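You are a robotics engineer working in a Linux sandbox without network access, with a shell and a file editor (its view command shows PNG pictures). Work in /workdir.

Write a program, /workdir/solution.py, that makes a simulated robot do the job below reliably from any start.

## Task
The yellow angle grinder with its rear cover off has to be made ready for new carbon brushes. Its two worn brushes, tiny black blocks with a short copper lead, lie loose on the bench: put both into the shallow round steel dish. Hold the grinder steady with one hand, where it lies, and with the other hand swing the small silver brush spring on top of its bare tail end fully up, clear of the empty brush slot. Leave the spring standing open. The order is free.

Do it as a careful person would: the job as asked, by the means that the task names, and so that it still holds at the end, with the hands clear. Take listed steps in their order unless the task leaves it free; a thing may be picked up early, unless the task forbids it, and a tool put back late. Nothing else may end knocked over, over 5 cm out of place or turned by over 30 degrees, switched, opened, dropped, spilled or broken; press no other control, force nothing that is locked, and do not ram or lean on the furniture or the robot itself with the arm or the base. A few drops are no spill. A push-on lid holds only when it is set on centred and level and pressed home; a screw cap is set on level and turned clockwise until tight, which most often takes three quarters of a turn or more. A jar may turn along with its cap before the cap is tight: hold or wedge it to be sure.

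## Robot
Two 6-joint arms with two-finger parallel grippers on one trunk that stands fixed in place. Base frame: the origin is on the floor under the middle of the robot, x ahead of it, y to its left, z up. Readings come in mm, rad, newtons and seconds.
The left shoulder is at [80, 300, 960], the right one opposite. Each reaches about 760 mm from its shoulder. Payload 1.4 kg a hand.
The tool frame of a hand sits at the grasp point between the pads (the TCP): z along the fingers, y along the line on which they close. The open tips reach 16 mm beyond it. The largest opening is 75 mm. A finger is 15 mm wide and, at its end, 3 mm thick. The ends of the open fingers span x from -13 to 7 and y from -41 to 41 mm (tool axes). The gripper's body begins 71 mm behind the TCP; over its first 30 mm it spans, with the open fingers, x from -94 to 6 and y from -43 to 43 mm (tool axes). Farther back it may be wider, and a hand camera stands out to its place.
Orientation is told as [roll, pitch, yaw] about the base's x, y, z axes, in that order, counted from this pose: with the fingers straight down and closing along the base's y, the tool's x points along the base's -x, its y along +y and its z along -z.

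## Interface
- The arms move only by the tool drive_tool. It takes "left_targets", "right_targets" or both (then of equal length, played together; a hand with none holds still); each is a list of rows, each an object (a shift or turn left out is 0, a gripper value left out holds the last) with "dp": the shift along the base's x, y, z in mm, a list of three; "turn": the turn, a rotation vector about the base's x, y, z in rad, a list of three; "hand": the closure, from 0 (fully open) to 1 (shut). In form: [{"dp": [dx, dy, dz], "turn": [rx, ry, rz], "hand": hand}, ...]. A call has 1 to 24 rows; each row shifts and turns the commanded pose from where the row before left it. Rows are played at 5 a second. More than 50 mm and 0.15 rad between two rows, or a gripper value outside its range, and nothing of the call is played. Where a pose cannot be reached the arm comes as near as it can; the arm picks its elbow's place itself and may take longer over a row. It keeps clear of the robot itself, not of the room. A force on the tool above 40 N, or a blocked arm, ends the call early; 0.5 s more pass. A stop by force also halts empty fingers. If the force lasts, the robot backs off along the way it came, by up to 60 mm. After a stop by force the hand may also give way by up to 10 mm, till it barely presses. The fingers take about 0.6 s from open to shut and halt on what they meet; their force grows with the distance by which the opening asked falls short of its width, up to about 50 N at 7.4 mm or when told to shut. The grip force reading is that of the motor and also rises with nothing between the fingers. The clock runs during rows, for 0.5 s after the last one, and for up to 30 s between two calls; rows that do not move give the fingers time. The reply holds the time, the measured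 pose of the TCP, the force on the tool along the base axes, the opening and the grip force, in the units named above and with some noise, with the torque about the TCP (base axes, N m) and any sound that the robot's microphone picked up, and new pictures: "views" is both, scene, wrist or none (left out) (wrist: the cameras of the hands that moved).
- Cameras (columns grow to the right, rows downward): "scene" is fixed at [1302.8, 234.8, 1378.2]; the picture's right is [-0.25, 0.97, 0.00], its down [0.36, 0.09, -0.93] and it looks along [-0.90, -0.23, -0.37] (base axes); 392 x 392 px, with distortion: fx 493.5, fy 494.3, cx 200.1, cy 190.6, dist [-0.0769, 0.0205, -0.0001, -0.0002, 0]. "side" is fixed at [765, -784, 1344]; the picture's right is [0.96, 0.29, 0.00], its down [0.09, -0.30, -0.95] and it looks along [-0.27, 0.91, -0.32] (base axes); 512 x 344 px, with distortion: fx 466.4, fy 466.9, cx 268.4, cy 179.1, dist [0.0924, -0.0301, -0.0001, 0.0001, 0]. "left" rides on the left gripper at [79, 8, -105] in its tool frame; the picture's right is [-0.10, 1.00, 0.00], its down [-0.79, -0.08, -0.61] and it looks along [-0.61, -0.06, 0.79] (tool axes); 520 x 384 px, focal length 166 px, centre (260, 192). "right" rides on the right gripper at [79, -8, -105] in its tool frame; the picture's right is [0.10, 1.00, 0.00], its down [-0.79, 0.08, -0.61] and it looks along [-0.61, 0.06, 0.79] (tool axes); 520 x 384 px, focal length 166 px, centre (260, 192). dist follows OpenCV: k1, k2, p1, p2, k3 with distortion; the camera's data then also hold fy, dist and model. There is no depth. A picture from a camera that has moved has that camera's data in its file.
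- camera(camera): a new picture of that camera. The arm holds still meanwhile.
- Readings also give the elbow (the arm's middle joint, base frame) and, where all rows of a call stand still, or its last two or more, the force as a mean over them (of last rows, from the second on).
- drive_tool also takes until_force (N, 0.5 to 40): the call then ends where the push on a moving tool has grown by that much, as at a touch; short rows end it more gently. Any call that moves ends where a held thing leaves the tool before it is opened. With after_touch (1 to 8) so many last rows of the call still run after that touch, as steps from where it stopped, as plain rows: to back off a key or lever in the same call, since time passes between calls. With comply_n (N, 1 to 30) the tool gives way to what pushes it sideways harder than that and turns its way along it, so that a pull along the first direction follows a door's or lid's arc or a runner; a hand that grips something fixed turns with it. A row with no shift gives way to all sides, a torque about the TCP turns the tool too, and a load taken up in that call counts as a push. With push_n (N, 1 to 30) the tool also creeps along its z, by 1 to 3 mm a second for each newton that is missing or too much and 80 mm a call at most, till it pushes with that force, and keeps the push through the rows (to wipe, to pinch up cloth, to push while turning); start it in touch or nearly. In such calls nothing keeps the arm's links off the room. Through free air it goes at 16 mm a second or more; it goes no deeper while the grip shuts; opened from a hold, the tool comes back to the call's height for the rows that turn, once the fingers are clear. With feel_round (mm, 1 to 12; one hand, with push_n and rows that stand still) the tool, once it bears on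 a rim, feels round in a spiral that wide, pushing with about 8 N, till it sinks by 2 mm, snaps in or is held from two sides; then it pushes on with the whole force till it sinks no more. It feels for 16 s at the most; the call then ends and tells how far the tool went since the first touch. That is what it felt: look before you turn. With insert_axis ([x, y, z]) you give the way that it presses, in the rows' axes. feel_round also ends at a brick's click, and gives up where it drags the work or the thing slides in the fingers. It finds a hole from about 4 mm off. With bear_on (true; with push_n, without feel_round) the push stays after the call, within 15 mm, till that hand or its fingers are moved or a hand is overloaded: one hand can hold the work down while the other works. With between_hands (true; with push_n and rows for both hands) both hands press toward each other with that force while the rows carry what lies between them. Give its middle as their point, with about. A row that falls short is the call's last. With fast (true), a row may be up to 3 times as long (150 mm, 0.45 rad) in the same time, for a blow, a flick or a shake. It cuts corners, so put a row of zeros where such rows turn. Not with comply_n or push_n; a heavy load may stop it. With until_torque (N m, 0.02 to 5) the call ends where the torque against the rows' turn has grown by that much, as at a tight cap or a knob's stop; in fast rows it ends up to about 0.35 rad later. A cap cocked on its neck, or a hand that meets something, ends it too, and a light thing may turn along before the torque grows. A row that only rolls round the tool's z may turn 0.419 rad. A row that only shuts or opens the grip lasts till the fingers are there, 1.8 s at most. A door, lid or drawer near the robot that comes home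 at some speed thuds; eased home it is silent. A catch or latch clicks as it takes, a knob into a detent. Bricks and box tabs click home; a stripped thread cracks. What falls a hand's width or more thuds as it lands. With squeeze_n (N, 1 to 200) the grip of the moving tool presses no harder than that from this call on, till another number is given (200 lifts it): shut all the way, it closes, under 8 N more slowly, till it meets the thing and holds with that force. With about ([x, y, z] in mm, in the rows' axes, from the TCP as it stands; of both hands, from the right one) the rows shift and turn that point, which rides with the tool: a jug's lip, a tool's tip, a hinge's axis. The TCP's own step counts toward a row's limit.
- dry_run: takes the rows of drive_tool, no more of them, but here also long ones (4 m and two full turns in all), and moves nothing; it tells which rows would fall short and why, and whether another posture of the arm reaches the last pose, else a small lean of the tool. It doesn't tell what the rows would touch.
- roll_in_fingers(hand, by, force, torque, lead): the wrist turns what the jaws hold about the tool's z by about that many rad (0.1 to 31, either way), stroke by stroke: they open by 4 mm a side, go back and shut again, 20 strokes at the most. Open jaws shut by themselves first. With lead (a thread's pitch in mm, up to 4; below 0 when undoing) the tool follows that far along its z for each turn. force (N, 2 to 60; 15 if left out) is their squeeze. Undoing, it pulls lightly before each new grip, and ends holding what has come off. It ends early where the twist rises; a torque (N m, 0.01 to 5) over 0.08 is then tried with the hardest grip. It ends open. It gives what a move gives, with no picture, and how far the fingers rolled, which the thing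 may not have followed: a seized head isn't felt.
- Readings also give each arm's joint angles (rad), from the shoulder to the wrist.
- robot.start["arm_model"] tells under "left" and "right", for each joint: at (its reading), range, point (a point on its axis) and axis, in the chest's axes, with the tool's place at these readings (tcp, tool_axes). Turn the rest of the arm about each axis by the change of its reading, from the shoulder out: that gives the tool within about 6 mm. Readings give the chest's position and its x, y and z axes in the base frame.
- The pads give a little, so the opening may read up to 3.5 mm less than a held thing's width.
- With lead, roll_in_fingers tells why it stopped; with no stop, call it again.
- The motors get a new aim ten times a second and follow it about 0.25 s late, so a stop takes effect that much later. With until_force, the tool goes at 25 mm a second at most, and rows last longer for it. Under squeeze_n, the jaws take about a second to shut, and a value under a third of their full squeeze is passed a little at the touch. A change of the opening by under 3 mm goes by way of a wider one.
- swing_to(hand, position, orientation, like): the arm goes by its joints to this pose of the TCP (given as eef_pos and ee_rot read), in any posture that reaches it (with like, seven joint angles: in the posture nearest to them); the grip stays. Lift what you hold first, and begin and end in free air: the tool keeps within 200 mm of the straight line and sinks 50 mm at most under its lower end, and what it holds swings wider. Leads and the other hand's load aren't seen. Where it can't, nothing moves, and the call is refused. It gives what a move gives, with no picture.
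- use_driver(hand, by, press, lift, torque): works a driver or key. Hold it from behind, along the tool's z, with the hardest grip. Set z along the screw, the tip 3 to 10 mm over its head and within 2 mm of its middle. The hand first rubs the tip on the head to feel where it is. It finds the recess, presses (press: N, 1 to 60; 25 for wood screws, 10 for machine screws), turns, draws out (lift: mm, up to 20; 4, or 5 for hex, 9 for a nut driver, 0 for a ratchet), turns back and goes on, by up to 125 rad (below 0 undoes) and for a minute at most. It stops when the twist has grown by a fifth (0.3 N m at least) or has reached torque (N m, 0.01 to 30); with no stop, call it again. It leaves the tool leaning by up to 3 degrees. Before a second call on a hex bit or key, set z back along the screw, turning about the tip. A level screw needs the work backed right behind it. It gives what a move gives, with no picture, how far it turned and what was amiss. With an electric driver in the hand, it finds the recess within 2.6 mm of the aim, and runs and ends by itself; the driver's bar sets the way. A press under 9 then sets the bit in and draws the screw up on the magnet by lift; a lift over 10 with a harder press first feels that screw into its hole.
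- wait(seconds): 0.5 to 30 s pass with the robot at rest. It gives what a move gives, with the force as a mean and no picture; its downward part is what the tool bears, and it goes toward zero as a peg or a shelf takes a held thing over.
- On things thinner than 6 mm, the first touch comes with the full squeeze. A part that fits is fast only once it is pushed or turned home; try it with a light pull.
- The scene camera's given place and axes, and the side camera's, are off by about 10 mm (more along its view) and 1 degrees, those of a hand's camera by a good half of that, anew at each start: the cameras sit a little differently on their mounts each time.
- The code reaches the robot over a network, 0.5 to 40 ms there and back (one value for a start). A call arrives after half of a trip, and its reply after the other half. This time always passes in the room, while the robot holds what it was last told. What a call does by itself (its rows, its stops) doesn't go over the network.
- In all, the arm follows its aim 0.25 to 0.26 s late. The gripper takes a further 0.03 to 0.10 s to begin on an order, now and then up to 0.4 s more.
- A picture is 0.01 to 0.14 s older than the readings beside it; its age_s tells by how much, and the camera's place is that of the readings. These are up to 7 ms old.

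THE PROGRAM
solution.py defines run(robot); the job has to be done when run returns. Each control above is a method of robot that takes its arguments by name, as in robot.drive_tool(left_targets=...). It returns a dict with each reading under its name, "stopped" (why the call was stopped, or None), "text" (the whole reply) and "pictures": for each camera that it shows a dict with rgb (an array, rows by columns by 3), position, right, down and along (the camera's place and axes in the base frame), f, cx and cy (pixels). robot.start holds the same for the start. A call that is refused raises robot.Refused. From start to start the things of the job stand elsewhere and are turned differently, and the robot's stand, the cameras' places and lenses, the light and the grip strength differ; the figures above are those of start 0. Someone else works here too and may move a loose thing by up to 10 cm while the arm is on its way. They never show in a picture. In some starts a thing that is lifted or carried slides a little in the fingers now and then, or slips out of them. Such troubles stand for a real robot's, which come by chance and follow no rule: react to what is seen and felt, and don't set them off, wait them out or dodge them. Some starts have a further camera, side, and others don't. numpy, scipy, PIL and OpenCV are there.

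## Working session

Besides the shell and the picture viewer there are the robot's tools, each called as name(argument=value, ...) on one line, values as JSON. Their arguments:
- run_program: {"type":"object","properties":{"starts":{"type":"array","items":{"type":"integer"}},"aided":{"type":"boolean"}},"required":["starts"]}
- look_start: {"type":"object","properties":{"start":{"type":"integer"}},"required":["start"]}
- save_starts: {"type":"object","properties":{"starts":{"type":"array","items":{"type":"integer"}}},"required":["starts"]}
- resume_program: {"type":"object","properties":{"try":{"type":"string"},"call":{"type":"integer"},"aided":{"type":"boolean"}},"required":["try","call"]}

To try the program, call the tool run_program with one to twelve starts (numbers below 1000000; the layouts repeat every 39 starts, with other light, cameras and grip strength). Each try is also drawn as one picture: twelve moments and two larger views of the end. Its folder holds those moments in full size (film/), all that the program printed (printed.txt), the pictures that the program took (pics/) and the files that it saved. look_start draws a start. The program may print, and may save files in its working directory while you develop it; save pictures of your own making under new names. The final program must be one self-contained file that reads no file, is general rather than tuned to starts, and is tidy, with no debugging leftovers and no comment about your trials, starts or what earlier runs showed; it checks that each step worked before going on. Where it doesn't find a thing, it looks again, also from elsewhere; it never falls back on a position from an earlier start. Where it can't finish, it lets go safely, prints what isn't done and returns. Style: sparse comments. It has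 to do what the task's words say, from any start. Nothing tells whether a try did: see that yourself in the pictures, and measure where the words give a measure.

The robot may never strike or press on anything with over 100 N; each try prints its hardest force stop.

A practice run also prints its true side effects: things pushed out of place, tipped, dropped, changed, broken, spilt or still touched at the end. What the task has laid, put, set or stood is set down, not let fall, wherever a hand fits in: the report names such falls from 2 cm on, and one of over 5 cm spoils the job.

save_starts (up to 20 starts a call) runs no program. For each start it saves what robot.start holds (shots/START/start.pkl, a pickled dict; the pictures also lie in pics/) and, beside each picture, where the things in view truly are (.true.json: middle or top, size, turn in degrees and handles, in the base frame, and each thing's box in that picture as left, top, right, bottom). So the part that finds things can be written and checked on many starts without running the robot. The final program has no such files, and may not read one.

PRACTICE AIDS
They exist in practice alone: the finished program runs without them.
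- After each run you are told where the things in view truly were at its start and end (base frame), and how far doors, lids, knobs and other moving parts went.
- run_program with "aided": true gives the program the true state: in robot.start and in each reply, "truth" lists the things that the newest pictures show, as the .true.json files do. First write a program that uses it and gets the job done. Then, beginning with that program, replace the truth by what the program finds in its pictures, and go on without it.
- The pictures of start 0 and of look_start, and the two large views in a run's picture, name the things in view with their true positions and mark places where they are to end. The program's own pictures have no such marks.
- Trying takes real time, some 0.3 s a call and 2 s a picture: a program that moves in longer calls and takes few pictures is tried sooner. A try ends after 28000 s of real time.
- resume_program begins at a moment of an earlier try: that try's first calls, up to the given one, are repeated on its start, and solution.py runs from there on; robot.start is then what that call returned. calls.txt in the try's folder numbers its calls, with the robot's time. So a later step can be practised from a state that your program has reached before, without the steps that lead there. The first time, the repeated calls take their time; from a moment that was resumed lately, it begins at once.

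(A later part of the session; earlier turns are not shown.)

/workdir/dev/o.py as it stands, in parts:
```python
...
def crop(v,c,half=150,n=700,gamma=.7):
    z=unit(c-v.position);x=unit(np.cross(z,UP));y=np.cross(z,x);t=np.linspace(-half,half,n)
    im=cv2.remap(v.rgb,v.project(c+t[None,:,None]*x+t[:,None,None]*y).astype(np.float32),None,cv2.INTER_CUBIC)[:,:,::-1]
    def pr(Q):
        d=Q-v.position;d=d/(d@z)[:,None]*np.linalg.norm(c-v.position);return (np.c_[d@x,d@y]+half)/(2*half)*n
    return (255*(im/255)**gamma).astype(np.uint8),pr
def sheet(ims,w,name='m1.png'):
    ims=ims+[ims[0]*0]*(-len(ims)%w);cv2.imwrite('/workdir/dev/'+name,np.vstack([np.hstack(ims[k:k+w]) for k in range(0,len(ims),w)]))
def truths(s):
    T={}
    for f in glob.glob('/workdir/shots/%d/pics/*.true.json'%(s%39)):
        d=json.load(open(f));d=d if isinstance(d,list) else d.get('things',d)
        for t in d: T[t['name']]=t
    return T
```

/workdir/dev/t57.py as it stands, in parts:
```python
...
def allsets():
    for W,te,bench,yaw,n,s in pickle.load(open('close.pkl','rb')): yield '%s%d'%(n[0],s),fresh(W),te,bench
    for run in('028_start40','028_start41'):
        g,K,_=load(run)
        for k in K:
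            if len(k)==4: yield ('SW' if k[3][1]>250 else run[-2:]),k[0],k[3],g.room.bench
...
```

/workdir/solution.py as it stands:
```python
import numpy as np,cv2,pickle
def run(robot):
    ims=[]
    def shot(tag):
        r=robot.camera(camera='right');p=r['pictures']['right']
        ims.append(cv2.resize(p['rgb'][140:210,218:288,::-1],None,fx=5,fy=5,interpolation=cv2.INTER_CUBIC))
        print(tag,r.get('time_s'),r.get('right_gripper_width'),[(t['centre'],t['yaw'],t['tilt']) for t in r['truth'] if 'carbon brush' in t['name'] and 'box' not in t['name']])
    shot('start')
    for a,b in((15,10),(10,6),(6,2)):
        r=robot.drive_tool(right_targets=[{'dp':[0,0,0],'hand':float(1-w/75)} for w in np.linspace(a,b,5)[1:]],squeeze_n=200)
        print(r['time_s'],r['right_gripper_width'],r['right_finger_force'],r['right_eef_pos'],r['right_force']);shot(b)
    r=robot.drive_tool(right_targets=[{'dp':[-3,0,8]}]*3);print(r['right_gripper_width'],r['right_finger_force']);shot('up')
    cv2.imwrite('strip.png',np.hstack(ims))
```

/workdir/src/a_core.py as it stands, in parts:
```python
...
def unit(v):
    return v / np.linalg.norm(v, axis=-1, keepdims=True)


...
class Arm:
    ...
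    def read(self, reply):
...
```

```bash
cd /workdir && cat src/d_rig.py src/e_map.py
```

```text
# ------------------------------------------------------------ moving the arms

class Rig:
    """Moves the arms in the calibrated frame and takes their pictures."""

    EASE = np.array([1, 0.2, 1, 1.5, 1, 0]) ** 2
    TRAIL = np.radians([[-0.2, -0.65, -0.45, -0.15, -0.4, -0.3], [0.15, 0.7, 0, 0.45, 0.25, 0.3]])
    SLACK = np.radians([0.15, 0, 0.05, 0.15, 0.15, 0])

    def __init__(self, robot):
        self.robot = robot
        self.arms = self.right, self.left = Arm(robot.start, "right"), Arm(robot.start, "left")
        self.survey = Survey(self.arms)
        self.reply, self.room = robot.start, None
        self.rng = np.random.default_rng(0)

    def other(self, arm):
        return self.left if arm is self.right else self.right

    def take_arm(self, cost):
        """The arm with the least cost, once the other one is out of its way."""
        arm = min(self.arms, key=cost)
        self.park(self.other(arm))
        return arm

    def park(self, arm):
        for _ in range(3):
            if np.array_equal(arm.aim, arm.home) or self.travel(arm, arm.home):
                return
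        raise Failure("the %s arm is blocked" % arm.name)

    def drive(self, arm, aims, opening=None, rest=1, **options):
        """Play a path of motor angles; return whether it ran to its end."""
        poses = [arm.forward(q)[:2] for q in [arm.aim, *aims]]
        rows = [{"dp": (b[0] - a[0]).tolist(), "turn": turn_vector(b[1] @ a[1].T).tolist()}
                for a, b in zip(poses, poses[1:])]
        rows += [{"dp": [0, 0, 0]} for _ in range(rest)]
        if opening is not None:
            rows[0]["hand"] = float(np.clip(1 - opening / MAX_OPENING, 0, 1))
        for k in range(0, len(rows), 24):
            self.reply = self.robot.drive_tool(**{arm.name + "_targets": rows[k:k + 24]}, **options)
            self.right.read(self.reply)
            self.left.read(self.reply)
            if self.reply["stopped"] or "out of reach" in self.reply["text"]:
                arm.aim = arm.q.copy()
                return False
        if len(aims):
            arm.aim = np.array(aims[-1])
        return True

    def sweep(self, arm, *stations, step=35.0, **options):
        """Go through these motor angles along straight lines in joint space, in rows of at most that step."""
        aims = [arm.aim]
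        for q in stations:
            for n in range(1, 400):
                leg = np.linspace(aims[-1], q, n + 1)
                poses = [arm.forward(a)[:2] for a in leg]
                if all(np.linalg.norm(b[0] - a[0]) < step and np.linalg.norm(turn_vector(b[1] @ a[1].T)) < 0.13
                       for a, b in zip(poses, poses[1:])):
                    break
            aims.extend(leg[1:])
        return self.drive(arm, aims[1:], **options)

    def clearances(self, arm, position, rotation, opening):
        """For each tool pose and each sphere of the hand and forearm, its gap to the things and to the bench."""
        def spheres(of, at, axes, width):
            hand = hand_spheres(of, width)
            wrist = at + axes @ of.wrist_in_tool
            forearm = wrist[..., None, :] + np.c_[[50, 110]] * unit(of.points[1] + 60 * UP - wrist)[..., None, :]
            centres = at[..., None, :] + hand[:, :3] @ np.swapaxes(axes, -1, -2)
            return np.concatenate([centres, forearm], -2), np.r_[hand[:, 3], 36, 36]

        centres, radii = spheres(arm, position, rotation, opening)
        partner = self.other(arm)
        gaps = self.room.gaps(centres)
        for centre, radius in zip(*spheres(partner, *partner.pose(), partner.opening)):
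            if radius > 8:
                gaps = np.minimum(gaps, np.linalg.norm(centres - centre, axis=-1) - radius - 5)
        return gaps - radii, centres[..., 2] - self.room.bench - radii

    def clearance(self, arm, position, rotation, opening=MAX_OPENING):
        return np.minimum(*self.clearances(arm, position, rotation, opening)).min(-1)

    def travel(self, arm, q, opening=None):
        """Go to these motor angles, up and over whatever is in the way."""
        def gap(a, b):
            poses = [arm.pose(x) for x in np.linspace(a, b, 2 + int(np.abs(a - b).max() / 0.04))]
            return self.clearance(arm, *map(np.array, zip(*poses)), max(arm.opening, opening or 0)).min()

        def lowest(a, b):
            for angle in np.arange(0, 0.6, 0.02):
                if gap(arm.raised(a, angle), arm.raised(b, angle)) > TRAVEL_GAP:
                    return arm.raised(a, angle), arm.raised(b, angle)
            raise Failure("there is no free way for the %s arm" % arm.name)

        start, end = lowest(lowest(arm.aim, arm.aim)[0], lowest(q, q)[0])
        return ((np.array_equal(start, arm.aim) or self.sweep(arm, start, step=16, rest=0))
                and self.sweep(arm, end, opening=opening, rest=2 * np.array_equal(end, q))
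                and (np.array_equal(end, q) or self.sweep(arm, q, step=12, rest=2)))

    def glide(self, arm, position, rotation, step=8.0, **options):
        """Go to a nearby pose along a straight line, leading each joint by what its friction takes."""
        start, axes = arm.pose()
        shares = np.linspace(0, 1, 2 + int(np.linalg.norm(position - start) / step))[1:]
        swing = turn_vector(rotation @ axes.T)
        aims, margins = zip(*(arm.inverse(start + s * (position - start), turn(s * swing) @ axes) for s in shares))
        change = aims[-1] - arm.q
        lead = np.where(np.abs(change) > np.radians(0.2), np.where(change > 0, self.TRAIL[1], self.TRAIL[0]), arm.aim - arm.q)
        return min(margins) > -0.03 and self.sweep(arm, *(aims + lead), **{"rest": 2, **options})

    def nudge(self, arm, shift, point, **options):
        """Shift a point of the tool a little, sparing the joints that stick most."""
        position, rotation, points, axes = arm.forward(arm.true_angles(arm.q))
        jacobian = np.cross(axes, position + rotation @ point - points).T
        change = 0.7 * self.EASE * (jacobian.T @ np.linalg.solve(jacobian * self.EASE @ jacobian.T + 300 * np.eye(3), shift))
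        way = np.sign(change) * (np.abs(change) > np.radians(0.08))
        slack = np.clip(self.SLACK - way * (arm.aim - arm.q), 0, np.radians(0.3))
        return self.sweep(arm, arm.aim + change + way * slack, step=6, **options)

    def settle(self, arm, target, point, tolerance=1.0):
        """Bring a point of the tool onto a nearby target; return how far off it stays."""
        for _ in range(12):
            error = target - arm.locate(point)
            size = np.linalg.norm(error)
            if size < tolerance or not self.nudge(arm, error * min(1, 8 / size), point):
                break
        return np.linalg.norm(target - arm.locate(point))

    def look(self, arm):
        view = View(arm, self.robot.camera(camera=arm.name)["pictures"][arm.name])
        self.survey.add(view)
        return view

    def attitudes(self, arm, point, count):
        """A wide choice of tool axes for work at this point."""
        swing, lean, roll = self.rng.uniform([-1.1, 0, -2], [1.1, 1.5, 2], (count, 3)).T
        return attitude(arm.azimuth(point) + swing, lean, roll)

    def strain(self, arm, position, rotation, opening, allowance, comfort=20):
        """A cost that grows near the arm's limits and near obstacles; the fingers may come closer by the allowance."""
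        q, margin = arm.inverse(position, rotation)
        cost, k = np.full(len(q), np.inf), margin > 0
        things, bench = self.clearances(arm, position[k], rotation[k], opening)
        things[:, :FINGER_SPHERES] += allowance
        gap = np.minimum(things.min(1), bench[:, FINGER_SPHERES:].min(1))
        cost[k] = np.where(gap < 0, np.inf, 1.5 * (0.9 - q[k, 2]).clip(0) ** 2 + 0.3 * (1 - margin[k] / 0.1).clip(0)
                           + 2 * (1 - gap / comfort).clip(0) ** 2)
        return cost

    def vantage(self, arm, target, directions, distances, extent, steepness, bias):
        """Motor angles for a close, open view of the target from a direction unlike the given ones."""
        n, rng = 12000, self.rng
        elevation = np.arcsin(rng.uniform(np.sin(steepness), 1, n))[:, None]
        direction = heading(rng.uniform(-np.pi, np.pi, n)) * np.cos(elevation) + UP * np.sin(elevation)
        distance = rng.uniform(*distances, n)
        rotation = self.attitudes(arm, target, n)
        place, lens = arm.lens()
        position = target + direction * distance[:, None] - rotation @ place
        q, margin = arm.inverse(position, rotation)
        local = -np.einsum("ni,nij->nj", direction, rotation @ lens)
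        depth = np.maximum(local[:, 2], 0.01)
        pixels = local[:, :2] / depth[:, None] * arm.focal + arm.centre
        room_in_picture = ndimage.distance_transform_edt(np.pad(arm.free_mask(arm.opening), 1))
        room_in_picture = ndimage.map_coordinates(room_in_picture, pixels.T[::-1] + 1, order=0)
        good = np.nonzero((margin > 0.04) & (room_in_picture > extent * arm.focal / distance / depth ** 1.5))[0]
        good = good[self.clearance(arm, position[good], rotation[good], arm.opening) > 24]
        good = good[self.room.in_sight(target, target + direction[good])]
        if not len(good):
            return None, None
        novelty = np.min([np.linalg.norm(direction - d, axis=1) for d in directions] + [np.full(n, 0.65)], 0)
        cost = np.log(distance * depth ** 0.5) - 2.5 * novelty + 0.08 * np.abs(q - arm.q).max(1) - direction @ bias
        best = good[cost[good].argmin()]
        return arm.inverse(position[best], rotation[best])[0], direction[best]

    def inspect(self, arm, target, count, distances, extent, steepness=0.6, bias=(0, 0, 0)):
        """Take pictures of the target from several sides."""
        views, directions = [], []
        for _ in range(count):
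            q, direction = self.vantage(arm, target, directions, distances, extent, steepness, bias)
            if q is not None and self.travel(arm, q):
                views.append(self.look(arm))
                directions.append(direction)
        self.survey.solve()
        return views
# ----------------------------------------------------------- mapping the room

def raise_hands(rig):
    """Bring both hands up from in front of the bench."""
    for arm in rig.arms:
        x, y, z = arm.position
        for place, lean in (([x, y, 980], 0.1), ([x, y, 1030], 0.3), ([x + 30, y, 1120], 0.8)):
            if place[2] > z and not rig.sweep(arm, arm.inverse(np.array(place), attitude(0, lean))[0], rest=0):
                raise Failure("the %s arm is blocked" % arm.name)


def look_round(rig, further):
    for arm, side in ((rig.left, -1), (rig.right, 1)):
        for bearing, reach, height, swing, lean, roll in LOOKS:
            place = np.r_[arm.points[0][:2], height] + reach * heading(side * (bearing + further))
            q, margin = arm.inverse(place, attitude(side * (bearing + further + swing), lean, side * roll))
            if margin > 0 and rig.sweep(arm, q, rest=2):
                rig.look(arm)
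                arm.home = q


def measure_bench(survey):
    """Calibrate the arms and return the height of the bench."""
    corners = (350, -450), (850, 450)
    survey.solve(12, 10)
    for arm in survey.arms:
        survey.sight_fingers(arm)
    survey.solve(2)
    height = fit_bench(survey.views, Area(*corners, 3), np.arange(840.0, 1000, 4))[0]
    height, slope = fit_bench(survey.views, Area(*corners, 2), height + np.arange(-14, 15, 2))
    survey.level(slope)
    survey.solve()
    return fit_bench(survey.views, Area(*corners, 2), height + np.arange(-14, 15, 2))[0]


def map_room(rig):
    raise_hands(rig)
    views = rig.survey.views
    for further in (0, -0.25, 0.15):
        look_round(rig, further)
        try:
            bench = measure_bench(rig.survey)
        except Failure:
            continue
        dish, dish_fit = find_dish(views, Area(*WORKSPACE, 2), bench)
        grinder, grinder_fit = find_grinder(views, Area(*WORKSPACE, 5), bench)
        print("map", bench, dish, dish_fit, grinder, grinder_fit)  #dbg
        if dish_fit > 0.35 and grinder_fit > 0.3:
            rig.room = Room(views, bench, dish, grinder)
            return
    raise Failure("the dish and the grinder are not both to be seen")
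```

```bash
cd /workdir && cat src/f_brush.py
```

```text
# --------------------------------------------------------------- the brushes

def hover_point(target, rotation):
    return target - 20 * rotation[..., 2] + 14 * UP


def plan_pinch(rig, arm, terminal, solids):
    """Tool axes for pinching a brush by its terminal, and where the pinch point goes."""
    count, room = 60000, rig.room
    rotation = rig.attitudes(arm, terminal, count)
    slip = rig.rng.uniform([-3, 0, -2], [3, 0, 1.5], (count, 3))
    target = terminal - np.einsum("nij,nj->ni", rotation, slip)
    corners = grid(*TIP_CORNERS) * [1, PINCH_OPENING / 2 + FINGERTIP_THICKNESS, 1] - PINCH_POINT
    raised = (room.bench - target[:, 2] - (rotation[:, 2] @ corners.T).min(1)).clip(0)
    target += raised[:, None] * UP
    x, y, z = np.einsum("ni,nij->jn", terminal - target, rotation)
    cost = 0.04 * x ** 2 + 0.1 * y ** 2 + 0.12 * (z + 1).clip(0) ** 2 + 0.8 * rotation[:, 2, 1] ** 2

    position, hover = target - rotation @ PINCH_POINT, hover_point(target, rotation) - rotation @ PINCH_POINT
    cost[(arm.inverse(position, rotation)[1] <= 0) | (arm.inverse(hover, rotation)[1] <= 0)] = np.inf
    k = np.argsort(cost)[:min(np.isfinite(cost).sum(), 4000)]
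    cost, target, rotation, position, hover = cost[k], target[k], rotation[k], position[k], hover[k]
    cost += np.maximum(*(rig.strain(arm, p, rotation, PINCH_OPENING, 14) for p in (position, hover)))
    cost += 2 * ~room.in_sight(terminal, hover + rotation @ arm.lens()[0])

    x, y, z = np.moveaxis((solids[::2] - position[:, None]) @ rotation, -1, 0)
    beside, across = np.maximum(np.abs(x) - 6, z - 15), np.abs(y) - PINCH_OPENING / 2
    entering = (1 - np.max([beside, -across, across - 6], 0) / 2.5).clip(0, 1).sum(1)
    closing = (1 - np.max([beside, across, 3.5 - np.abs(y)], 0) / 1.5).clip(0, 1).sum(1)
    cost += 0.3 * np.log1p(entering / 2) + 0.12 * np.log1p(closing / 2)
    if not np.isfinite(cost).any():
        raise Failure("a brush is out of reach")
    k = cost.argmin()
    print("pinch cost %.2f lean %.2f tilt %.2f enter %.1f close %.1f bend %.2f" % (cost[k], np.arccos(-rotation[k, 2, 2]), rotation[k, 2, 1], entering[k], closing[k], arm.inverse(position[k], rotation[k])[0][2]),  #dbg
          "gap %.1f" % np.minimum(*rig.clearances(arm, position[k], rotation[k], PINCH_OPENING))[FINGER_SPHERES:].min(), (terminal - target[k]) @ rotation[k])  #dbg
    return target[k], rotation[k]


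def sight_terminal(view, terminal):
    """How far the terminal shows from its expected place, at its own height, and how clearly."""
    area = Area(terminal - 18, terminal + 18, 0.4)
    brass = spots(blend([view], lambda v: v.contrast["brass"], area, terminal[2]), area, 1.3, 8, 2)
    brass[area.distance(terminal) > 8] = 0
    return np.r_[area.xy.reshape(-1, 2)[brass.argmax()] - terminal[:2], 0], brass.max()


def pick_brush(rig, arm, terminal, solids):
    """Pinch the brush by its terminal and lift it; return the pose of the pinch, or None if nothing is held."""
    target, rotation = plan_pinch(rig, arm, terminal, solids)
    back, offset = -rotation[:, 2], rotation @ PINCH_POINT
    hover = hover_point(target, rotation)
    if not rig.travel(arm, arm.inverse(hover - offset, rotation)[0], opening=PINCH_OPENING):
        return None
    rig.settle(arm, hover, PINCH_POINT, 2.5)
    shift, clarity = sight_terminal(rig.look(arm), terminal)
    print("sight", shift, "%.2f" % clarity, end=" ")  #dbg
    if clarity < 0.2:
        return None
    target = target + shift
    rig.glide(arm, target + 12 * back - offset, rotation, step=4)
    rig.settle(arm, target + 10 * back, PINCH_POINT, 1.5)
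    rig.glide(arm, target - offset, rotation, step=3)
    print((arm.locate(PINCH_POINT) - target) @ rotation, end=" ")  #dbg
    rig.settle(arm, target, PINCH_POINT, 1.4)
    rig.drive(arm, [], opening=0, rest=7, squeeze_n=15)
    print("shut", arm.opening, end=" ")  #dbg
    if not holds_brush(arm):
        rig.drive(arm, [], opening=PINCH_OPENING, rest=4)
    held = holds_brush(arm)
    rig.glide(arm, hover + shift + 8 * UP - offset, rotation, step=5)
    print("lifted", arm.opening)  #dbg
    return (target, rotation) if held and holds_brush(arm) else None


def holds_brush(arm):
    return 1.2 < arm.opening < 11


def plan_release(rig, arm, taken):
    """A place just over the dish's floor, apart from the taken ones, and tool axes that reach it."""
    room, count = rig.room, 60000
    radius, bearing, extra = rig.rng.uniform([0, 0, -25], [40, 2 * np.pi, 25], (count, 3)).T
    target = np.r_[room.dish[:2], room.bench] + radius[:, None] * heading(bearing) + np.outer(RELEASE_HEIGHT + extra.clip(0), UP)
    rotation = rig.attitudes(arm, room.dish, count)
    cost = rig.strain(arm, target - rotation @ PINCH_POINT, rotation, RELEASE_OPENING, 0, 10)
    cost += 0.2 * (radius / 36) ** 2 + (extra.clip(0) / 12) ** 2 + 0.03 * np.linalg.norm(rotation - arm.pose()[1], axis=(1, 2)) ** 2
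    for offset in taken:
        cost += (1 - np.linalg.norm((target - room.dish - offset)[:, :2], axis=1) / 35).clip(0) ** 2 * 3
    if np.isinf(cost.min()):
        raise Failure("the dish is out of reach")
    k = cost.argmin()
    position = target - rotation @ PINCH_POINT  #dbg
    print("release cost %.2f lean %.2f tilt %.2f bend %.2f" % (cost[k], np.arccos(-rotation[k, 2, 2]), rotation[k, 2, 1], arm.inverse(position[k], rotation[k])[0][2]),  #dbg
          "gap %.1f" % rig.clearances(arm, position[k], rotation[k], RELEASE_OPENING)[0].min(), target[k] - room.dish+[0,0,room.dish[2]-room.bench])  #dbg
    return target[k], rotation[k]


def track_dish(room, views, reach=130):
    """Follow the dish if it has been moved; return whether it shows."""
    dish, fit = find_dish(views, Area(room.dish - reach, room.dish + reach, 2), room.bench)
    print("dish", dish - room.dish, "%.2f" % fit, end=" ")  #dbg
    if fit > 0.35 and np.hypot(*(dish - room.dish)[:2]) > 9:
        room.dish = dish
    return fit > 0.3


def inspect_dish(rig, arm):
    room = rig.room
    for distances, extent, reach in (((120, 300), 60, 130), ((200, 380), 120, 200), ((200, 380), 120, 400)):
        views = rig.inspect(arm, np.r_[room.dish[:2], room.bench + DISH_FLOOR], 3, distances, extent, steepness=0.8)
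        if len(views) > 1 and track_dish(room, views, reach):
            return views
    raise Failure("the dish is not to be seen")


def set_down(rig, arm, target, rotation):
    """Lower the pinched brush from above onto the target and let go of it."""
    position = target - rotation @ PINCH_POINT
    above = arm.raised(arm.inverse(position, rotation)[0], 0.1)
    rig.glide(arm, position + 8 * UP, rotation)
    rig.glide(arm, position, rotation, step=4)
    rig.settle(arm, target, PINCH_POINT, 2.5)
    print("down", arm.locate(PINCH_POINT) - target, arm.opening)  #dbg
    rig.drive(arm, [], opening=RELEASE_OPENING, rest=4)
    rig.glide(arm, position + 15 * UP, rotation, step=5, opening=RELEASE_OPENING + 7)
    rig.sweep(arm, above, step=10)


def carry_to_dish(rig, arm, taken):
    """Set the pinched brush down in the dish; return False if it is lost on the way."""
    room = rig.room
    for _ in range(4):
        dish = room.dish
        target, rotation = plan_release(rig, arm, taken)
        arrived = rig.travel(arm, arm.raised(arm.inverse(target - rotation @ PINCH_POINT, rotation)[0], 0.1))
        if not holds_brush(arm):
            return False
        if arrived and track_dish(room, [rig.look(arm)]) and room.dish is dish:
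            set_down(rig, arm, target, rotation)
            taken.append(target - dish)
            return True
        inspect_dish(rig, arm)
    raise Failure("the hand does not get over the dish")


class Search:
    """Leads to brushes on the bench: spots to look at closely, and regions to look over for such spots."""

    def __init__(self, rig):
        self.rig, self.leads, self.refuted, self.looks = rig, [], [], 0
        (x0, y0), (x1, y1) = WORKSPACE
        for arm, corners in ((rig.right, ((x0, y0), (x1, 100))), (rig.left, ((x0, -100), (x1, y1)))):
            self.add_spots([view for view in rig.survey.views if view.arm is arm], Area(*corners, 1.25))
        for place in grid(np.arange(x0 + 120, x1 - 100, 170), np.arange(y0 + 120, y1, 170), [rig.room.bench]):
            if rig.room.on_bench(place):
                self.leads.append((0.2 - np.linalg.norm(place - rig.room.dish) / 8000, place, True))

    def add_spots(self, views, area):
        room = self.rig.room
        for score, terminal in find_brushes(views, area, room.bench, 10):
            score *= 1 if room.on_bench(terminal) else 0.4
            score *= 1 if room.gaps(np.r_[terminal[:2], room.bench + 12][None])[0] > 4 else 0.6
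            score *= 0.5 ** sum(np.linalg.norm(terminal - place) < 15 for place in self.refuted)
            known = [k for k, (_, place, wide) in enumerate(self.leads) if not wide and np.linalg.norm(terminal - place) < 15]
            if known:
                score = max(score, self.leads.pop(known[0])[0])
            if score > 0.15 and np.hypot(*(terminal - room.dish)[:2]) > DISH_RADIUS - 10:
                self.leads.append((score, terminal, False))

    def follow(self, place, wide):
        """Look here before anywhere else."""
        self.leads.append((1, np.r_[place[:2], self.rig.room.bench], wide))

    def next_brush(self):
        """The arm to use, and the terminal of a brush with the solid points round it."""
        rig, room = self.rig, self.rig.room
        while self.leads and self.looks < 40:
            self.looks += 1
            self.leads.sort(key=lambda lead: lead[0])
            promise, place, wide = self.leads.pop()
            arm = rig.take_arm(lambda a: max(a.reach(place), a.reach(room.dish) - 45))
            views = rig.inspect(arm, place, *((4, (150, 320), 100, 0.8) if wide else (3, (80, 260), 30)))
            print("\nlead %.2f" % promise, place.round(), wide, arm.name, len(views), end=" ")  #dbg
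            if len(views) < 2:
                continue
            track_dish(room, views)
            if wide:
                self.add_spots(views, Area(place - 170, place + 170, 1))
                continue
            score, terminal, solids = examine_brush(views, place, room.bench)
            if 0.18 < score < 0.34:
                views += rig.inspect(arm, terminal, 2, (80, 260), 30)
                score, terminal, solids = examine_brush(views, place, room.bench)
            print("close %.2f" % score, terminal - place)  #dbg
            KEEP(views, place, score, terminal)  #dbg
            if score > 0.28:
                if np.hypot(*(terminal - place)[:2]) > 12:
                    self.leads.append((promise / 2, place, False))
                return arm, terminal, solids
            self.refuted.append(terminal)
            if promise > 0.27:
                self.leads.append((0.26, place, True))
        raise Failure("no further brush is to be seen")


def stow_brushes(rig):
    search, taken, carried, stowed = Search(rig), [], 0, 0
    for _ in range(10):
        arm, terminal, solids = search.next_brush()
        pinch = pick_brush(rig, arm, terminal, solids)
        if pinch is None:
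            search.follow(terminal, False)
            continue
        carried += 1
        try:
            carry_to_dish(rig, arm, taken)
        finally:
            if holds_brush(arm) and rig.travel(arm, arm.raised(arm.inverse(pinch[0] - pinch[1] @ PINCH_POINT, pinch[1])[0], 0.1)):
                set_down(rig, arm, *pinch)
        last = arm.locate(PINCH_POINT)
        for _ in range(2):
            count = count_terminals(inspect_dish(rig, arm), rig.room.dish, rig.room.bench)
            if count > stowed:
                break
        else:
            search.follow(last, True)
        stowed = min(count, carried)
        if stowed >= 2:
            return
    raise Failure("a brush cannot be picked up")
```

```bash
cd /workdir && sed -n 300,352p src/a_core.py; cat src/g_spring.py src/h_run.py
```

```text
        values, free = (cv2.warpPerspective(i, warp, area.shape[::-1], flags=cv2.INTER_LINEAR | cv2.WARP_INVERSE_MAP)
                        for i in (image, self.free))
        rows, columns = np.ogrid[:area.shape[0], :area.shape[1]]
        return values, (free == 255) & (warp[2, 0] * columns + warp[2, 1] * rows + warp[2, 2] > 15)


class Area:
    """A grid of cells over the bench."""

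    def __init__(self, low, high, step):
        self.corner, self.step = np.array(low[:2], float), step
        self.shape = tuple(int(n) + 1 for n in (np.array(high[:2]) - self.corner) / step)
        self.xy = self.corner + step * np.moveaxis(np.indices(self.shape), 0, -1)

    def distance(self, point):
        return np.hypot(self.xy[..., 0] - point[0], self.xy[..., 1] - point[1])

    def blur(self, image, size):
        return cv2.GaussianBlur(np.asarray(image, np.float32), (0, 0), size / self.step)


class Survey:
    """Bundle adjustment of features, camera poses and the arms' calibration."""

    PLAY = np.radians([0.07, 0.04, 0.04, 0.06, 0.1, 0.1])
    SPREAD = np.r_[np.radians([1.5, 0.7, 0.7, 3, 2, 2]), np.radians([1e-3, 0.4, 0.3, 0.4, 0.2, 0.1]),
                   5, 5, 5, np.radians([0.6, 0.6, 0.2])]

    def __init__(self, arms):
        self.arms = arms
        self.sift = cv2.SIFT_create(1500, contrastThreshold=0.012, edgeThreshold=8, enable_precise_upscale=True)
        self.mean = np.zeros(18 * len(arms))
        self.information = np.diag(np.tile(self.SPREAD, len(arms)) ** -2.0)
        self.learnt = self.information
        self.restart()

    def restart(self):
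        """Forget the features but keep what they told about the arms."""
        self.mean = np.concatenate([arm.calibration for arm in self.arms])
        self.information = self.learnt
        self.views, self.links, self.first = [], [], [0]

    def add(self, view):
        grey = cv2.cvtColor(view.rgb, cv2.COLOR_RGB2GRAY)
        grey = (255 * (grey / 255.0) ** 0.7).astype(np.uint8)
        keys, words = self.sift.detectAndCompute(grey, cv2.erode(view.free, np.ones((21, 21), np.uint8)))
        view.pixels = np.array([k.pt for k in keys]).reshape(-1, 2)
        view.words = np.sqrt(words / words.sum(1, keepdims=True)) if keys else np.zeros((0, 128))
        gaps = [np.linalg.norm(v.position - view.position) + 150 * np.linalg.norm(v.rotation - view.rotation)
                for v in self.views]
        for i in np.argsort(gaps)[:8]:
            self.links.append(self._match(self.views[i], view) + [self.first[i], self.first[-1]])
        self.views.append(view)
# ---------------------------------------------------------------- the spring

def plan_hold(rig, arm, grinder):
    """A pose of the open hand astride the gear head, with its camera toward the tail."""
    along, about = grid(np.arange(0, 0.75, 0.05), np.arange(-0.6, 0.61, 0.03)).T
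    tilt = Rotation.from_euler("YX", np.c_[about, -along]).as_matrix()
    rotation = grinder_axes(grinder[3]) @ tilt @ attitude(np.pi / 2, 0)
    position = np.broadcast_to(on_grinder(grinder, [HEAD_GRIP])[0], (len(along), 3))
    margin = np.minimum(arm.inverse(position, rotation)[1], arm.inverse(position - 45 * rotation[..., 2], rotation)[1])
    gaps = np.minimum(*rig.clearances(arm, position, rotation, MAX_OPENING))[:, FINGER_SPHERES:].min(1)
    cost = np.abs(about) + 0.3 * np.abs(along - 0.4) - 2 * np.minimum(margin, 0.1)
    cost[(margin < 0.02) | (gaps < 8)] = np.inf
    if np.isinf(cost.min()):
        raise Failure("the gear head is out of reach")
    return position[0], rotation[cost.argmin()]


def sight_grinder(rig, arm):
    """The grinder's pose as this arm sees its body; it is sought anew if it is not where it was."""
    room = rig.room
    for distances, extent in (((110, 260), 55), ((200, 380), 120)):
        views = rig.inspect(arm, on_grinder(room.grinder, [[-5, 80, 0]])[0], 3, distances, extent, steepness=0.9)
        if len(views) < 2:
            continue
        pose, fit = climb(lambda poses: body_score(views, poses, 2.5), room.grinder, [4, 4, 1, 0.04])
        print("body", pose - room.grinder, "%.2f" % fit)  #dbg
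        if fit > 0.35 and np.linalg.norm(pose - room.grinder) < 12:
            return pose
        pose, fit = find_grinder(views, Area(room.grinder - 280, room.grinder + 280, 5), room.bench)
        print("body anew", pose - room.grinder, "%.2f" % fit)  #dbg
        if fit > 0.35:
            room.grinder = pose
            return pose
    raise Failure("the grinder is not to be seen")


def hold_grinder(rig, arm):
    """Grip the gear head where it lies."""
    for _ in range(3):
        rig.drive(arm, [], opening=MAX_OPENING, rest=3)
        grinder = sight_grinder(rig, arm)
        position, rotation = plan_hold(rig, arm, grinder)
        above = position - 50 * rotation[:, 2]
        if not rig.travel(arm, arm.inverse(above, rotation)[0]):
            continue
        rig.settle(arm, above, np.zeros(3), 1.5)
        fit = body_score([rig.look(arm)], grinder[None], 6)[0]
        print("above %.2f" % fit, end=" ")  #dbg
        if fit < 0.15:
            continue
        if rig.glide(arm, position, rotation) and rig.settle(arm, position, np.zeros(3), 2) < 8:
            rig.drive(arm, [], opening=0, rest=7, squeeze_n=20)
            print("hold", arm.pose()[0] - position, arm.force, arm.opening, rig.reply[arm.name + "_finger_force"])  #dbg
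            if holds_grinder(arm):
                return
        let_go(rig, arm)
    raise Failure("the gear head cannot be gripped")


def holds_grinder(arm):
    return 40 < arm.opening < MAX_OPENING - 4


def let_go(rig, arm):
    rig.drive(arm, [], opening=MAX_OPENING, rest=5)
    position, rotation = arm.pose()
    rig.glide(arm, position - 50 * rotation[:, 2], rotation)


def plan_push(rig, arm, grinder):
    """Tool axes that lay one fingertip's edge flat across the spring's way, and the middle of that edge."""
    bearing, lean, side = grid(np.arange(0.2, 0.7, 0.05), np.arange(0.1, 1.2, 0.05), [-1, 1]).T
    rotation = grinder_axes(grinder[3]) @ attitude(bearing, lean, side * np.pi / 2) @ turn([0, 0.09, 0])
    edge = np.outer(side, [0, -PUSH_OPENING / 2, 0]) + [0, 0, 14.8]
    cost = lean + 1.5 * bearing
    for point in on_grinder(grinder, [[-12, -10, 15], [12, -9, 0]]):
        position = point - np.einsum("nij,nj->ni", rotation, edge)
        q, margin = arm.inverse(position, rotation)
        gaps = np.minimum(*rig.clearances(arm, position, rotation, PUSH_OPENING))[:, FINGER_SPHERES:].min(1)
        cost[(margin < 0.04) | (q[:, 2] < 0.7) | (gaps < 6)] = np.inf
    if np.isinf(cost.min()):
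        raise Failure("the spring is out of reach")
    print("push %.2f %.2f" % (bearing[cost.argmin()], lean[cost.argmin()]), side[cost.argmin()], gaps[cost.argmin()].round(), end=" ")  #dbg
    return rotation[cost.argmin()], edge[cost.argmin()]


def push_spring(rig, arm, angle, height, beyond):
    """Sweep a fingertip over the brush holder at this height, against the spring's tab."""
    room = rig.room
    rotation, edge = plan_push(rig, arm, room.grinder)

    def at(*point):
        return on_grinder(room.grinder, [point])[0]

    def approach(*point, **options):
        rig.glide(arm, at(*point) - rotation @ edge, rotation, **options)

    if not rig.travel(arm, arm.inverse(at(-10, -24, 22) - rotation @ edge, rotation)[0], opening=PUSH_OPENING):
        return False
    view = rig.look(arm)
    pose, fit = climb(lambda poses: tail_score([view], poses, TAIL_PATCHES), room.grinder, [2, 2, 0, 0], 7, 200)
    print("sight", pose - room.grinder, "%.2f" % fit, end=" ")  #dbg
    if fit < 0.55:
        return False
    room.grinder = pose

    level = height + FINGERTIP_THICKNESS * abs(rotation[2, 1])
    start, end = SPRING_LENGTH * np.cos(SPRING_SHUT + angle) - 4.5, PUSH_END + beyond
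    approach(start, -10, 14)
    approach(start, -10, level + 1, step=4)
    rig.settle(arm, at(start, -10, level), edge)
    print("level %.1f" % level, end=" ")  #dbg
    farthest, stalled = -np.inf, 0
    for _ in range(60):
        x, y, z = (arm.locate(edge) - room.grinder[:3]) @ grinder_axes(room.grinder[3])
        TRACE('%.1f,%.1f,%.1f' % (x, y, z))  #dbg
        if x > end or stalled > 3:
            break
        ahead = 0 if abs(z - level) > 1.2 else min(2, end + 1 - x)
        farthest, stalled = (x, 0) if x > farthest + 0.4 else (farthest, stalled + (ahead > 0))
        if not rig.nudge(arm, at(x + ahead, np.interp(x, [0, 6], [-9.7, -8.5]), level) - arm.locate(edge), edge):
            break
    print("end %.1f,%.1f,%.1f after" % (x, y, z), _)  #dbg
    approach(x - 1, y, 30)
    return True


def watch_spring(rig, arm):
    """Place the grinder by close looks at its tail; return the spring's angle, or 0 if that is unclear."""
    room = rig.room
    for doubt in (4, 6, 9):
        views = rig.inspect(arm, on_grinder(room.grinder, [[-4, -8, 0]])[0], 3, (60, 200), 25, bias=(0, -0.4, 0.3))
        if len(views) > 1:
            pose, fit = fit_tail(views, room.grinder, doubt)
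            print("watch", pose - room.grinder, "%.2f" % fit, "%.0f %.2f" % tuple(np.array(spring_angle(views, pose)) * [57.3, 1]))  #dbg
            KEEP(views, pose, fit)  #dbg
            if fit > 0.7:
                room.grinder = pose
                angle, clarity = spring_angle(views, pose)
                return angle if clarity > 0.2 else 0
        room.grinder = sight_grinder(rig, arm)
    raise Failure("the brush holder is not to be seen")


def swing_spring(rig, arm, holder):
    """Push from high up first, since a finger too low would catch on the holder."""
    angle, height, beyond = 0, 0.8, 0.0
    for _ in range(8):
        if not holds_grinder(holder):
            return
        pushed = push_spring(rig, arm, angle if angle > 0.3 else 0, height, beyond)
        before, angle = angle, watch_spring(rig, arm)
        if pushed and angle > SPRING_OPEN:
            return
        if pushed and angle - before < 0.3:
            height = max(height - 1.2, -3)
        elif pushed:
            height, beyond = height - 0.6, beyond + 1


def open_spring(rig):
    head = on_grinder(rig.room.grinder, [HEAD_GRIP])[0]
    arm = rig.take_arm(lambda a: a.reach(rig.room.grinder[:3]) - a.reach(head))
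    holder = rig.other(arm)
    watch_spring(rig, arm)
    for _ in range(2):
        rig.park(arm)
        hold_grinder(rig, holder)
        MARK("held")  #dbg
        try:
            swing_spring(rig, arm, holder)
        finally:
            let_go(rig, holder)
        rig.park(holder)
        if watch_spring(rig, arm) > SPRING_OPEN:
            return
    raise Failure("it does not follow the finger")
# ------------------------------------------------------------------- the job

def withdraw(rig):
    for arm in rig.arms:
        rig.park(arm)


def run(robot):
    rig = Rig(robot)
    MARK("start", rig)  #dbg
    for step, undone in ((map_room, "the brushes and the spring are untouched"),
                         (stow_brushes, "the brushes are not both in the dish"),
                         (open_spring, "the spring does not stand fully open"),
                         (withdraw, "the hands are not both back at rest")):
        try:
            step(rig)
        except (Failure, robot.Refused) as reason:
            print("Not done: %s (%s)." % (undone, reason))
            if rig.room is None:
                return
        MARK(step.__name__)  #dbg
```

```bash
cd /workdir && cat dev/hooks.py dev/o.py dev/build.py; ls runs | tail -30; ls dev | head -150
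```

```text
# ---- development hooks
import pickle as _pk, copy as _copy
np.set_printoptions(precision=1, suppress=True, linewidth=200)
class _Rec:
    def __init__(s, robot):
        s.r = robot; s.start = robot.start; s.Refused = robot.Refused; s.log = [robot.start]; s.calls = [None]
    def __getattr__(s, n):
        f = getattr(s.r, n)
        def g(**kw):
            r = f(**kw); s.log.append(r); s.calls.append((n, kw))
            if r["stopped"] or "out of reach" in r["text"]: print("[call %d: %s]" % (len(s.log) - 1, r["stopped"] or "reach"), end=" ")
            return r
        return g
_D = {"keep": [], "trace": []}
def _plain(o):
    if isinstance(o, (Arm, View, Area, Survey, Room, Rig)):
        if id(o) not in _D["memo"]:
            d = _D["memo"][id(o)] = {"__class__": type(o).__name__}
            d.update({k: _plain(v) for k, v in o.__dict__.items() if k not in ("robot", "sift", "yellow", "contrast", "foreign", "light", "reply")})
        return _D["memo"][id(o)]
    if type(o) in (list, tuple): return type(o)(_plain(x) for x in o)
    return o
def _dump(o, name):
    _D["memo"] = {}
    _pk.dump(_plain(o), open(name, "wb"))
def KEEP(*a): _D["keep"].append(a)
def TRACE(t): _D["trace"].append("%d:%s" % (len(_D["rig"].robot.log) - 1, t))
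def MARK(name, rig=None):
    if rig: _D["rig"] = rig; return
    print("<%s call %d>" % (name, len(_D["rig"].robot.log) - 1))
    if name != "withdraw" and name != "open_spring": _dump(_D["rig"], name + ".pkl")
def _finish(rec):
    _dump([_D["rig"], _D["keep"], _D["trace"]], "end.pkl")
    _pk.dump(([{k: v for k, v in r.items() if k != "pictures"} for r in rec.log], rec.calls), open("log.pkl", "wb"))
_run = run
def run(robot):
    rec = _Rec(robot)
    try: _run(rec)
    finally: _finish(rec)
def _load(name, robot=None):
    memo = {}
    def back(o):
        if isinstance(o, dict) and "__class__" in o:
            if id(o) not in memo:
                x = memo[id(o)] = object.__new__(globals()[o["__class__"]])
                x.__dict__.update({k: back(v) for k, v in o.items() if k != "__class__"})
                if isinstance(x, View): x.light = np.log(x.rgb.astype(np.float32).mean(2) + 10)
                if isinstance(x, Survey): x.sift = Survey(x.arms).sift
                if isinstance(x, Rig): x.robot = robot; _D["rig"] = x
            return memo[id(o)]
        if type(o) in (list, tuple): return type(o)(back(x) for x in o)
        return o
    return back(_pk.load(open(name, "rb")))
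import sys,glob,pickle,time,json
src='\n\n'.join(open(f).read() for f in sorted(glob.glob('/workdir/src/*.py')))+open('/workdir/dev/hooks.py').read()
exec(compile(src,'sol','exec'))
load=lambda run,name='end':_load(glob.glob('/workdir/runs/%s*/%s.pkl'%(run,name))[0])
def logs(run): return pickle.load(open(glob.glob('/workdir/runs/%s*/log.pkl'%run)[0],'rb'))
def crop(v,c,half=150,n=700,gamma=.7):
    z=unit(c-v.position);x=unit(np.cross(z,UP));y=np.cross(z,x);t=np.linspace(-half,half,n)
    im=cv2.remap(v.rgb,v.project(c+t[None,:,None]*x+t[:,None,None]*y).astype(np.float32),None,cv2.INTER_CUBIC)[:,:,::-1]
    def pr(Q):
        d=Q-v.position;d=d/(d@z)[:,None]*np.linalg.norm(c-v.position);return (np.c_[d@x,d@y]+half)/(2*half)*n
    return (255*(im/255)**gamma).astype(np.uint8),pr
def sheet(ims,w,name='m1.png'):
    ims=ims+[ims[0]*0]*(-len(ims)%w);cv2.imwrite('/workdir/dev/'+name,np.vstack([np.hstack(ims[k:k+w]) for k in range(0,len(ims),w)]))
def truths(s):
    T={}
    for f in glob.glob('/workdir/shots/%d/pics/*.true.json'%(s%39)):
        d=json.load(open(f));d=d if isinstance(d,list) else d.get('things',d)
        for t in d: T[t['name']]=t
    return T
import sys,glob,re
src='\n\n'.join(open(f).read().rstrip('\n')+'\n' for f in sorted(glob.glob('/workdir/src/*.py')))
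if sys.argv[1]=='final': src=''.join(l for l in src.splitlines(True) if not l.rstrip().endswith('#dbg'))
else: src+=open('/workdir/dev/hooks.py').read()
if len(sys.argv)>2: src+=open(sys.argv[2]).read()
compile(src,'s','exec');open('/workdir/solution.py','w').write(src);print(src.count('\n'),'lines')
014_start6
015_start1
016_start1
017_start1
018_start1
019_start1
020_start1
020_start10
020_start13
021_start13
022_start1
023_start1
024_start12
024_start14
024_start38
024_start6
025_start38
026_start14
027_start12
028_start40
028_start41
029_start42
029_start43
029_start46
029_start48
029_start49
029_start52
030_start52
031_start52
032_start52
__pycache__
a.png
b.png
build.py
cal3.pkl
close.pkl
crop.py
d8_1.pkl
d8_3.pkl
d8_6.pkl
exp.py
fitk.py
hooks.py
kin.py
lib.py
m1.png
m2.png
mont.py
o.py
off.py
plan1.pkl
plan1.py
plan2.pkl
plan2.py
pm.py
sfm.py
sol.py
src_v1
summ.py
t1.py
t10.py
t11.py
t12.py
t13.py
t14.py
t15.py
t16.py
t17.py
t18.py
t19.py
t2.py
t20.py
t21.py
t22.py
t23.py
t24.py
t25.py
t26.py
t27.py
t28.py
t29.py
t3.py
t30.py
t31.py
t32.py
t33.py
t34.py
t35.py
t36.py
t37.py
t4.py
t40.py
t41.py
t42.py
t43.py
t44.py
t45.py
t46.py
t47.py
t48.py
t49.py
t5.py
t50.py
t51.py
t52.py
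t53.py
t54.py
t55.py
t56.py
t57.py
t58.py
t59.py
t6.py
t60.py
t61.py
t62.py
t7.py
t8.py
t9.py
views3.pkl
x_close.py
```

```bash
cd /workdir && python dev/build.py final && cat > dev/t70.py <<'E'
exec(open('/workdir/dev/o.py').read())
for s in range(39):
    T=truths(s)
    if s==13:
        for k,t in T.items():
            if 'brush' in k: print(t)
    o=[]
    for k,t in T.items():
        if 'brush' in k and 'spring' not in k or 'dish' in k:
            p=np.array(t.get('middle',t.get('top')))
            o.append('%s(%d,%d) R%d L%d y%s'%(k[:4],p[0],p[1],np.hypot(p[0]-80,p[1]+300),np.hypot(p[0]-80,p[1]-300),t.get('turn_deg',t.get('turn'))))
    if s in (13,14,21,29,38,15,34,12,26,1): print(s,sorted(o))
E
python dev/t70.py; cat runs/030_start52/printed.txt | head -60; python -c "import mujoco" 
```

```text
1416 lines
map 921.2388512262878 [714.   82.  962.2] 0.6064268368296521 [591.6 120.9 976.3   0. ] 0.47648442069333685
<map_room call 42>

lead 0.46 [702. -81. 934.] False right 3 dish [ 4.  0. -2.] 0.40 [0.56 thick 3.8 copper 0.28] close 0.56 [-0.1  1.9 -1.7]
pinch cost 0.70 lean 0.89 tilt 0.66 enter 0.1 close 8.6 bend 0.67 gap 18.1 [ 0.5 -0.2 -0.6]
sight [3.6 0.4 0. ] 0.39 [-1.9 -0.6 -1.2] shut 0.0 lifted 14.8

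lead 1.00 [702. -79. 921.] False right 3 dish [-8. -4.  2.] 0.27 [0.05 thick 0.0 copper 0.02] close 0.00 [-7.   1.5  2. ]

lead 0.40 [706. -38. 935.] False right 3 dish [ 4.  2. -2.] 0.49 [0.48 thick 3.5 copper 0.21] close 0.48 [ 1.9  3.  -3. ]
pinch cost 0.89 lean 1.00 tilt -0.61 enter 0.1 close 6.8 bend 0.67 gap 14.7 [ 2.1  0.  -1.9]
sight [3.2 5.2 0. ] 0.53 [ 0.3 -1.8 -1.3] shut 0.0 lifted 14.7

lead 1.00 [708. -34. 921.] False right 3 dish [ 4.  0. -2.] 0.39 [0.23 thick 3.5 copper 0.11] [0.33 thick 3.1 copper 0.22] close 0.33 [24.7 -1.2  3.3]
pinch cost 6.79 lean 1.06 tilt -0.63 enter 0.0 close 1.7 bend 0.56 gap 8.0 [5.6 4.2 3.4]
sight [-0.8 -3.2  0. ] 0.35 [ 0.7 -1.3  0.2] shut 0.2 lifted 15.0

lead 1.00 [733. -36. 921.] False right 3 dish [ 6.  6. -4.] 0.24 [0.60 thick 2.8 copper 0.16] close 0.60 [1.  1.2 2.9]
pinch cost 7.22 lean 1.06 tilt -0.66 enter 0.1 close 4.0 bend 0.49 gap 10.1 [6.6 5.  2.5]
sight [ 0. -2.  0.] 0.41 [-0.8 -1.  -0.5] shut 0.0 lifted 15.0

lead 1.00 [734. -35. 921.] False right 3 dish [ 4.  2. -2.] 0.40 [0.59 thick 3.8 copper 0.20] close 0.59 [ 7.7 -2.6  2.6]
pinch cost 8.20 lean 1.12 tilt -0.75 enter 1.9 close 9.0 bend 0.65 gap 9.9 [6.8 6.1 2.1]
sight [-2.4 -1.6  0. ] 0.48 [0.4 0.1 0.7] shut 0.3 lifted 15.6

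lead 1.00 [742. -37. 921.] False right 3 dish [ 6.  4. -4.] 0.41 [0.50 thick 3.8 copper 0.12] close 0.50 [ 3.3 -0.1  2.4]
pinch cost 8.72 lean 1.15 tilt -0.74 enter 0.0 close 0.0 bend 0.72 gap 3.1 [7.1 6.  2.1]
sight [-3.2 -0.8  0. ] 0.19 
lead 1.00 [745. -37. 921.] False right 3 dish [ 6.  4. -2.] 0.34 [0.56 thick 3.8 copper 0.16] close 0.56 [-0.8  0.5  2.5]
pinch cost 8.02 lean 1.10 tilt -0.72 enter 0.6 close 3.1 bend 0.57 gap 9.5 [7.1 5.6 2.4]
sight [-2.  -2.4  0. ] 0.29 [-1.1 -2.1  1. ] shut 0.0 lifted 15.2

lead 1.00 [744. -37. 921.] False right 3 dish [ 4.  2. -2.] 0.55 [0.48 thick 3.8 copper 0.15] close 0.48 [ 0.7 -0.7  2.6]
pinch cost 8.14 lean 1.09 tilt -0.70 enter 0.0 close 0.0 bend 0.53 gap 9.4 [6.5 5.2 3.4]
sight [-2.8 -2.   0. ] 0.36 [ 0.9 -1.8 -0.1] shut 0.0 lifted 15.2

lead 1.00 [745. -37. 921.] False right 3 dish [ 4.  4. -2.] 0.35 [0.58 thick 4.1 copper 0.20] close 0.58 [0.1 0.6 2.4]
pinch cost 8.65 lean 1.11 tilt -0.71 enter 1.1 close 2.1 bend 0.50 gap 6.6 [7. 6. 2.]
sight [-3.2 -2.8  0. ] 0.42 [ 0.4 -2.1  1.1] shut 0.1 lifted 15.2

lead 1.00 [745. -37. 921.] False right 3 dish [ 4.  2. -2.] 0.41 [0.52 thick 3.8 copper 0.23] close 0.52 [24.8  1.8  2.5]
pinch cost 10.82 lean 1.20 tilt -0.87 enter 9.0 close 23.5 bend 0.55 gap 10.0 [5.3 7.6 2.4]
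sight [-0.4 -2.8  0. ] 0.37 [ 1.7 -2.3  0.2] shut 0.0 lifted 15.0
Not done: the brushes are not both in the dish (a brush cannot be picked up).
<stow_brushes call 318>
watch [-2.1  1.5 -3.7  0. ] 0.88 6 0.46
body [ 2.8  3.3  0.8 -0. ] 0.56
above 0.20 hold [-2.4  0.6 -1.1] [-2.6  0.5  0.1] 56.8 18.5
<held call 345>
push 0.20 0.80 1.0 49.0 sight [-0.  -1.2  0.   0. ] 0.90 level 2.8 end 7.6,-8.1,4.1 after 26
watch [-1.9  1.7  1.3  0. ] 0.93 51 0.19
push 0.20 0.80 1.0 49.0 sight [-0.7  0.2  0.   0. ] 0.90 level 1.6 end 8.7,-7.5,4.5 after 29
watch [ 0.6 -0.2  0.5  0. ] 0.93 79 0.63
watch [ 0.4  0.  -0.5  0. ] 0.94 78 0.68
<open_spring call 460>
<withdraw call 464>Traceback (most recent call last):
  File "/workdir/dev/t70.py", line 11, in <module>
    o.append('%s(%d,%d) R%d L%d y%s'%(k[:4],p[0],p[1],np.hypot(p[0]-80,p[1]+300),np.hypot(p[0]-80,p[1]-300),t.get('turn_deg',t.get('turn'))))
                                            ~^^^
IndexError: too many indices for array: array is 0-dimensional, but 1 were indexed
```

```bash
cd /workdir && python - <<'E'
exec(open('/workdir/dev/o.py').read())
T=truths(13)
for k,t in T.items():
    if 'brush' in k or 'dish' in k: print(t)
E
cat dev/t57.py | head -40; cat dev/x_close.py
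```

```text
{'name': 'worn carbon brush', 'centre': [709.0, -41.0, 927.0], 'size': [14.0, 6.0, 15.0], 'yaw': 149.0, 'tilt': 0, 'foot_top_z': [920.0, 935.0]}
{'name': 'steel parts dish', 'centre': [715.0, 80.0, 941.0], 'size': [150.0, 146.0, 42.0], 'yaw': -90.0, 'tilt': 0, 'foot_top_z': [920.0, 962.0], 'box': [67, 356, 81, 366]}
{'name': 'used carbon brush', 'centre': [700.0, -76.0, 927.0], 'size': [14.0, 6.0, 16.0], 'yaw': -90.0, 'tilt': 90, 'foot_top_z': [920.0, 934.0]}
from t55 import *
def allsets():
    for W,te,bench,yaw,n,s in pickle.load(open('close.pkl','rb')): yield '%s%d'%(n[0],s),fresh(W),te,bench
    for run in('028_start40','028_start41'):
        g,K,_=load(run)
        for k in K:
            if len(k)==4: yield ('SW' if k[3][1]>250 else run[-2:]),k[0],k[3],g.room.bench
if __name__=='__main__':
  for name,W,te,bench in allsets():
    ax=np.arange(-25,25.1,1.25);az=np.arange(1,22,1.25);P=np.r_[te[:2],bench]+grid(ax,ax,az)
    S=[v.sample(P,v.foreign) for v in W];solid=(np.min([np.where(s,x,1) for x,s in S],0)>.6)&(np.sum([s for _,s in S],0)>=2)
    V=solid.reshape(len(ax),len(ax),-1);D=ndimage.distance_transform_edt(np.pad(V,1),1.25)[1:-1,1:-1,1:-1].ravel();d=np.linalg.norm(P-te,axis=1)
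    print(name,'n %d/%d'%((solid&(d<12)).sum(),(solid&(d<22)).sum()),'thick %.1f %.1f'%(D[d<10].max(),D[d<16].max()),'high',(solid&(d<20)&(P[:,2]>bench+9)).sum(),end=' | ')
import numpy as np,cv2,pickle
def run(robot):
    ims=[]
    def shot(tag):
        r=robot.camera(camera='right');p=r['pictures']['right']
        ims.append(cv2.resize(p['rgb'][140:210,218:288,::-1],None,fx=5,fy=5,interpolation=cv2.INTER_CUBIC))
        print(tag,r.get('time_s'),r.get('right_gripper_width'),[(t['centre'],t['yaw'],t['tilt']) for t in r['truth'] if 'carbon brush' in t['name'] and 'box' not in t['name']])
    shot('start')
    for a,b in((15,10),(10,6),(6,2)):
        r=robot.drive_tool(right_targets=[{'dp':[0,0,0],'hand':float(1-w/75)} for w in np.linspace(a,b,5)[1:]],squeeze_n=200)
        print(r['time_s'],r['right_gripper_width'],r['right_finger_force'],r['right_eef_pos'],r['right_force']);shot(b)
    r=robot.drive_tool(right_targets=[{'dp':[-3,0,8]}]*3);print(r['right_gripper_width'],r['right_finger_force']);shot('up')
    cv2.imwrite('strip.png',np.hstack(ims))
```

```bash
cd /workdir/dev && cat > t71.py <<'E'
from t57 import *
S=list(allsets());print([n for n,*_ in S])
ims=[]
for name,W,te,bench in S:
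    if name=='SW': continue
    for v in W:
        d=np.linalg.norm(v.position-te);loc=(te-v.position)@v.rotation
        ims.append((loc[2],name,v,te,bench))
ims.sort(key=lambda x:x[0]);out=[]
for d,name,v,te,bench in ims[:24]:
    im,pr=crop(v,te-[0,0,5],16,240);im=np.ascontiguousarray(im);u=unit(v.position-te)
    cv2.putText(im,'%s d%d az%d el%d'%(name,d,np.degrees(np.arctan2(u[1],u[0])),np.degrees(np.arcsin(u[2]))),(2,12),0,.45,(0,255,255),1);out.append(im)
sheet(out,6)
E
python t71.py
```

```text
['w1', 'u1', 'w10', 'u10', 'w13', 'u13', 'w6', 'u6', 'u14', 'w38', 'u38', 'w12', 'u12', 'w6', 'u6', '40', '40', '41', '41', 'SW', 'SW', 'SW', 'SW', 'SW', 'SW', 'SW', 'SW']
```

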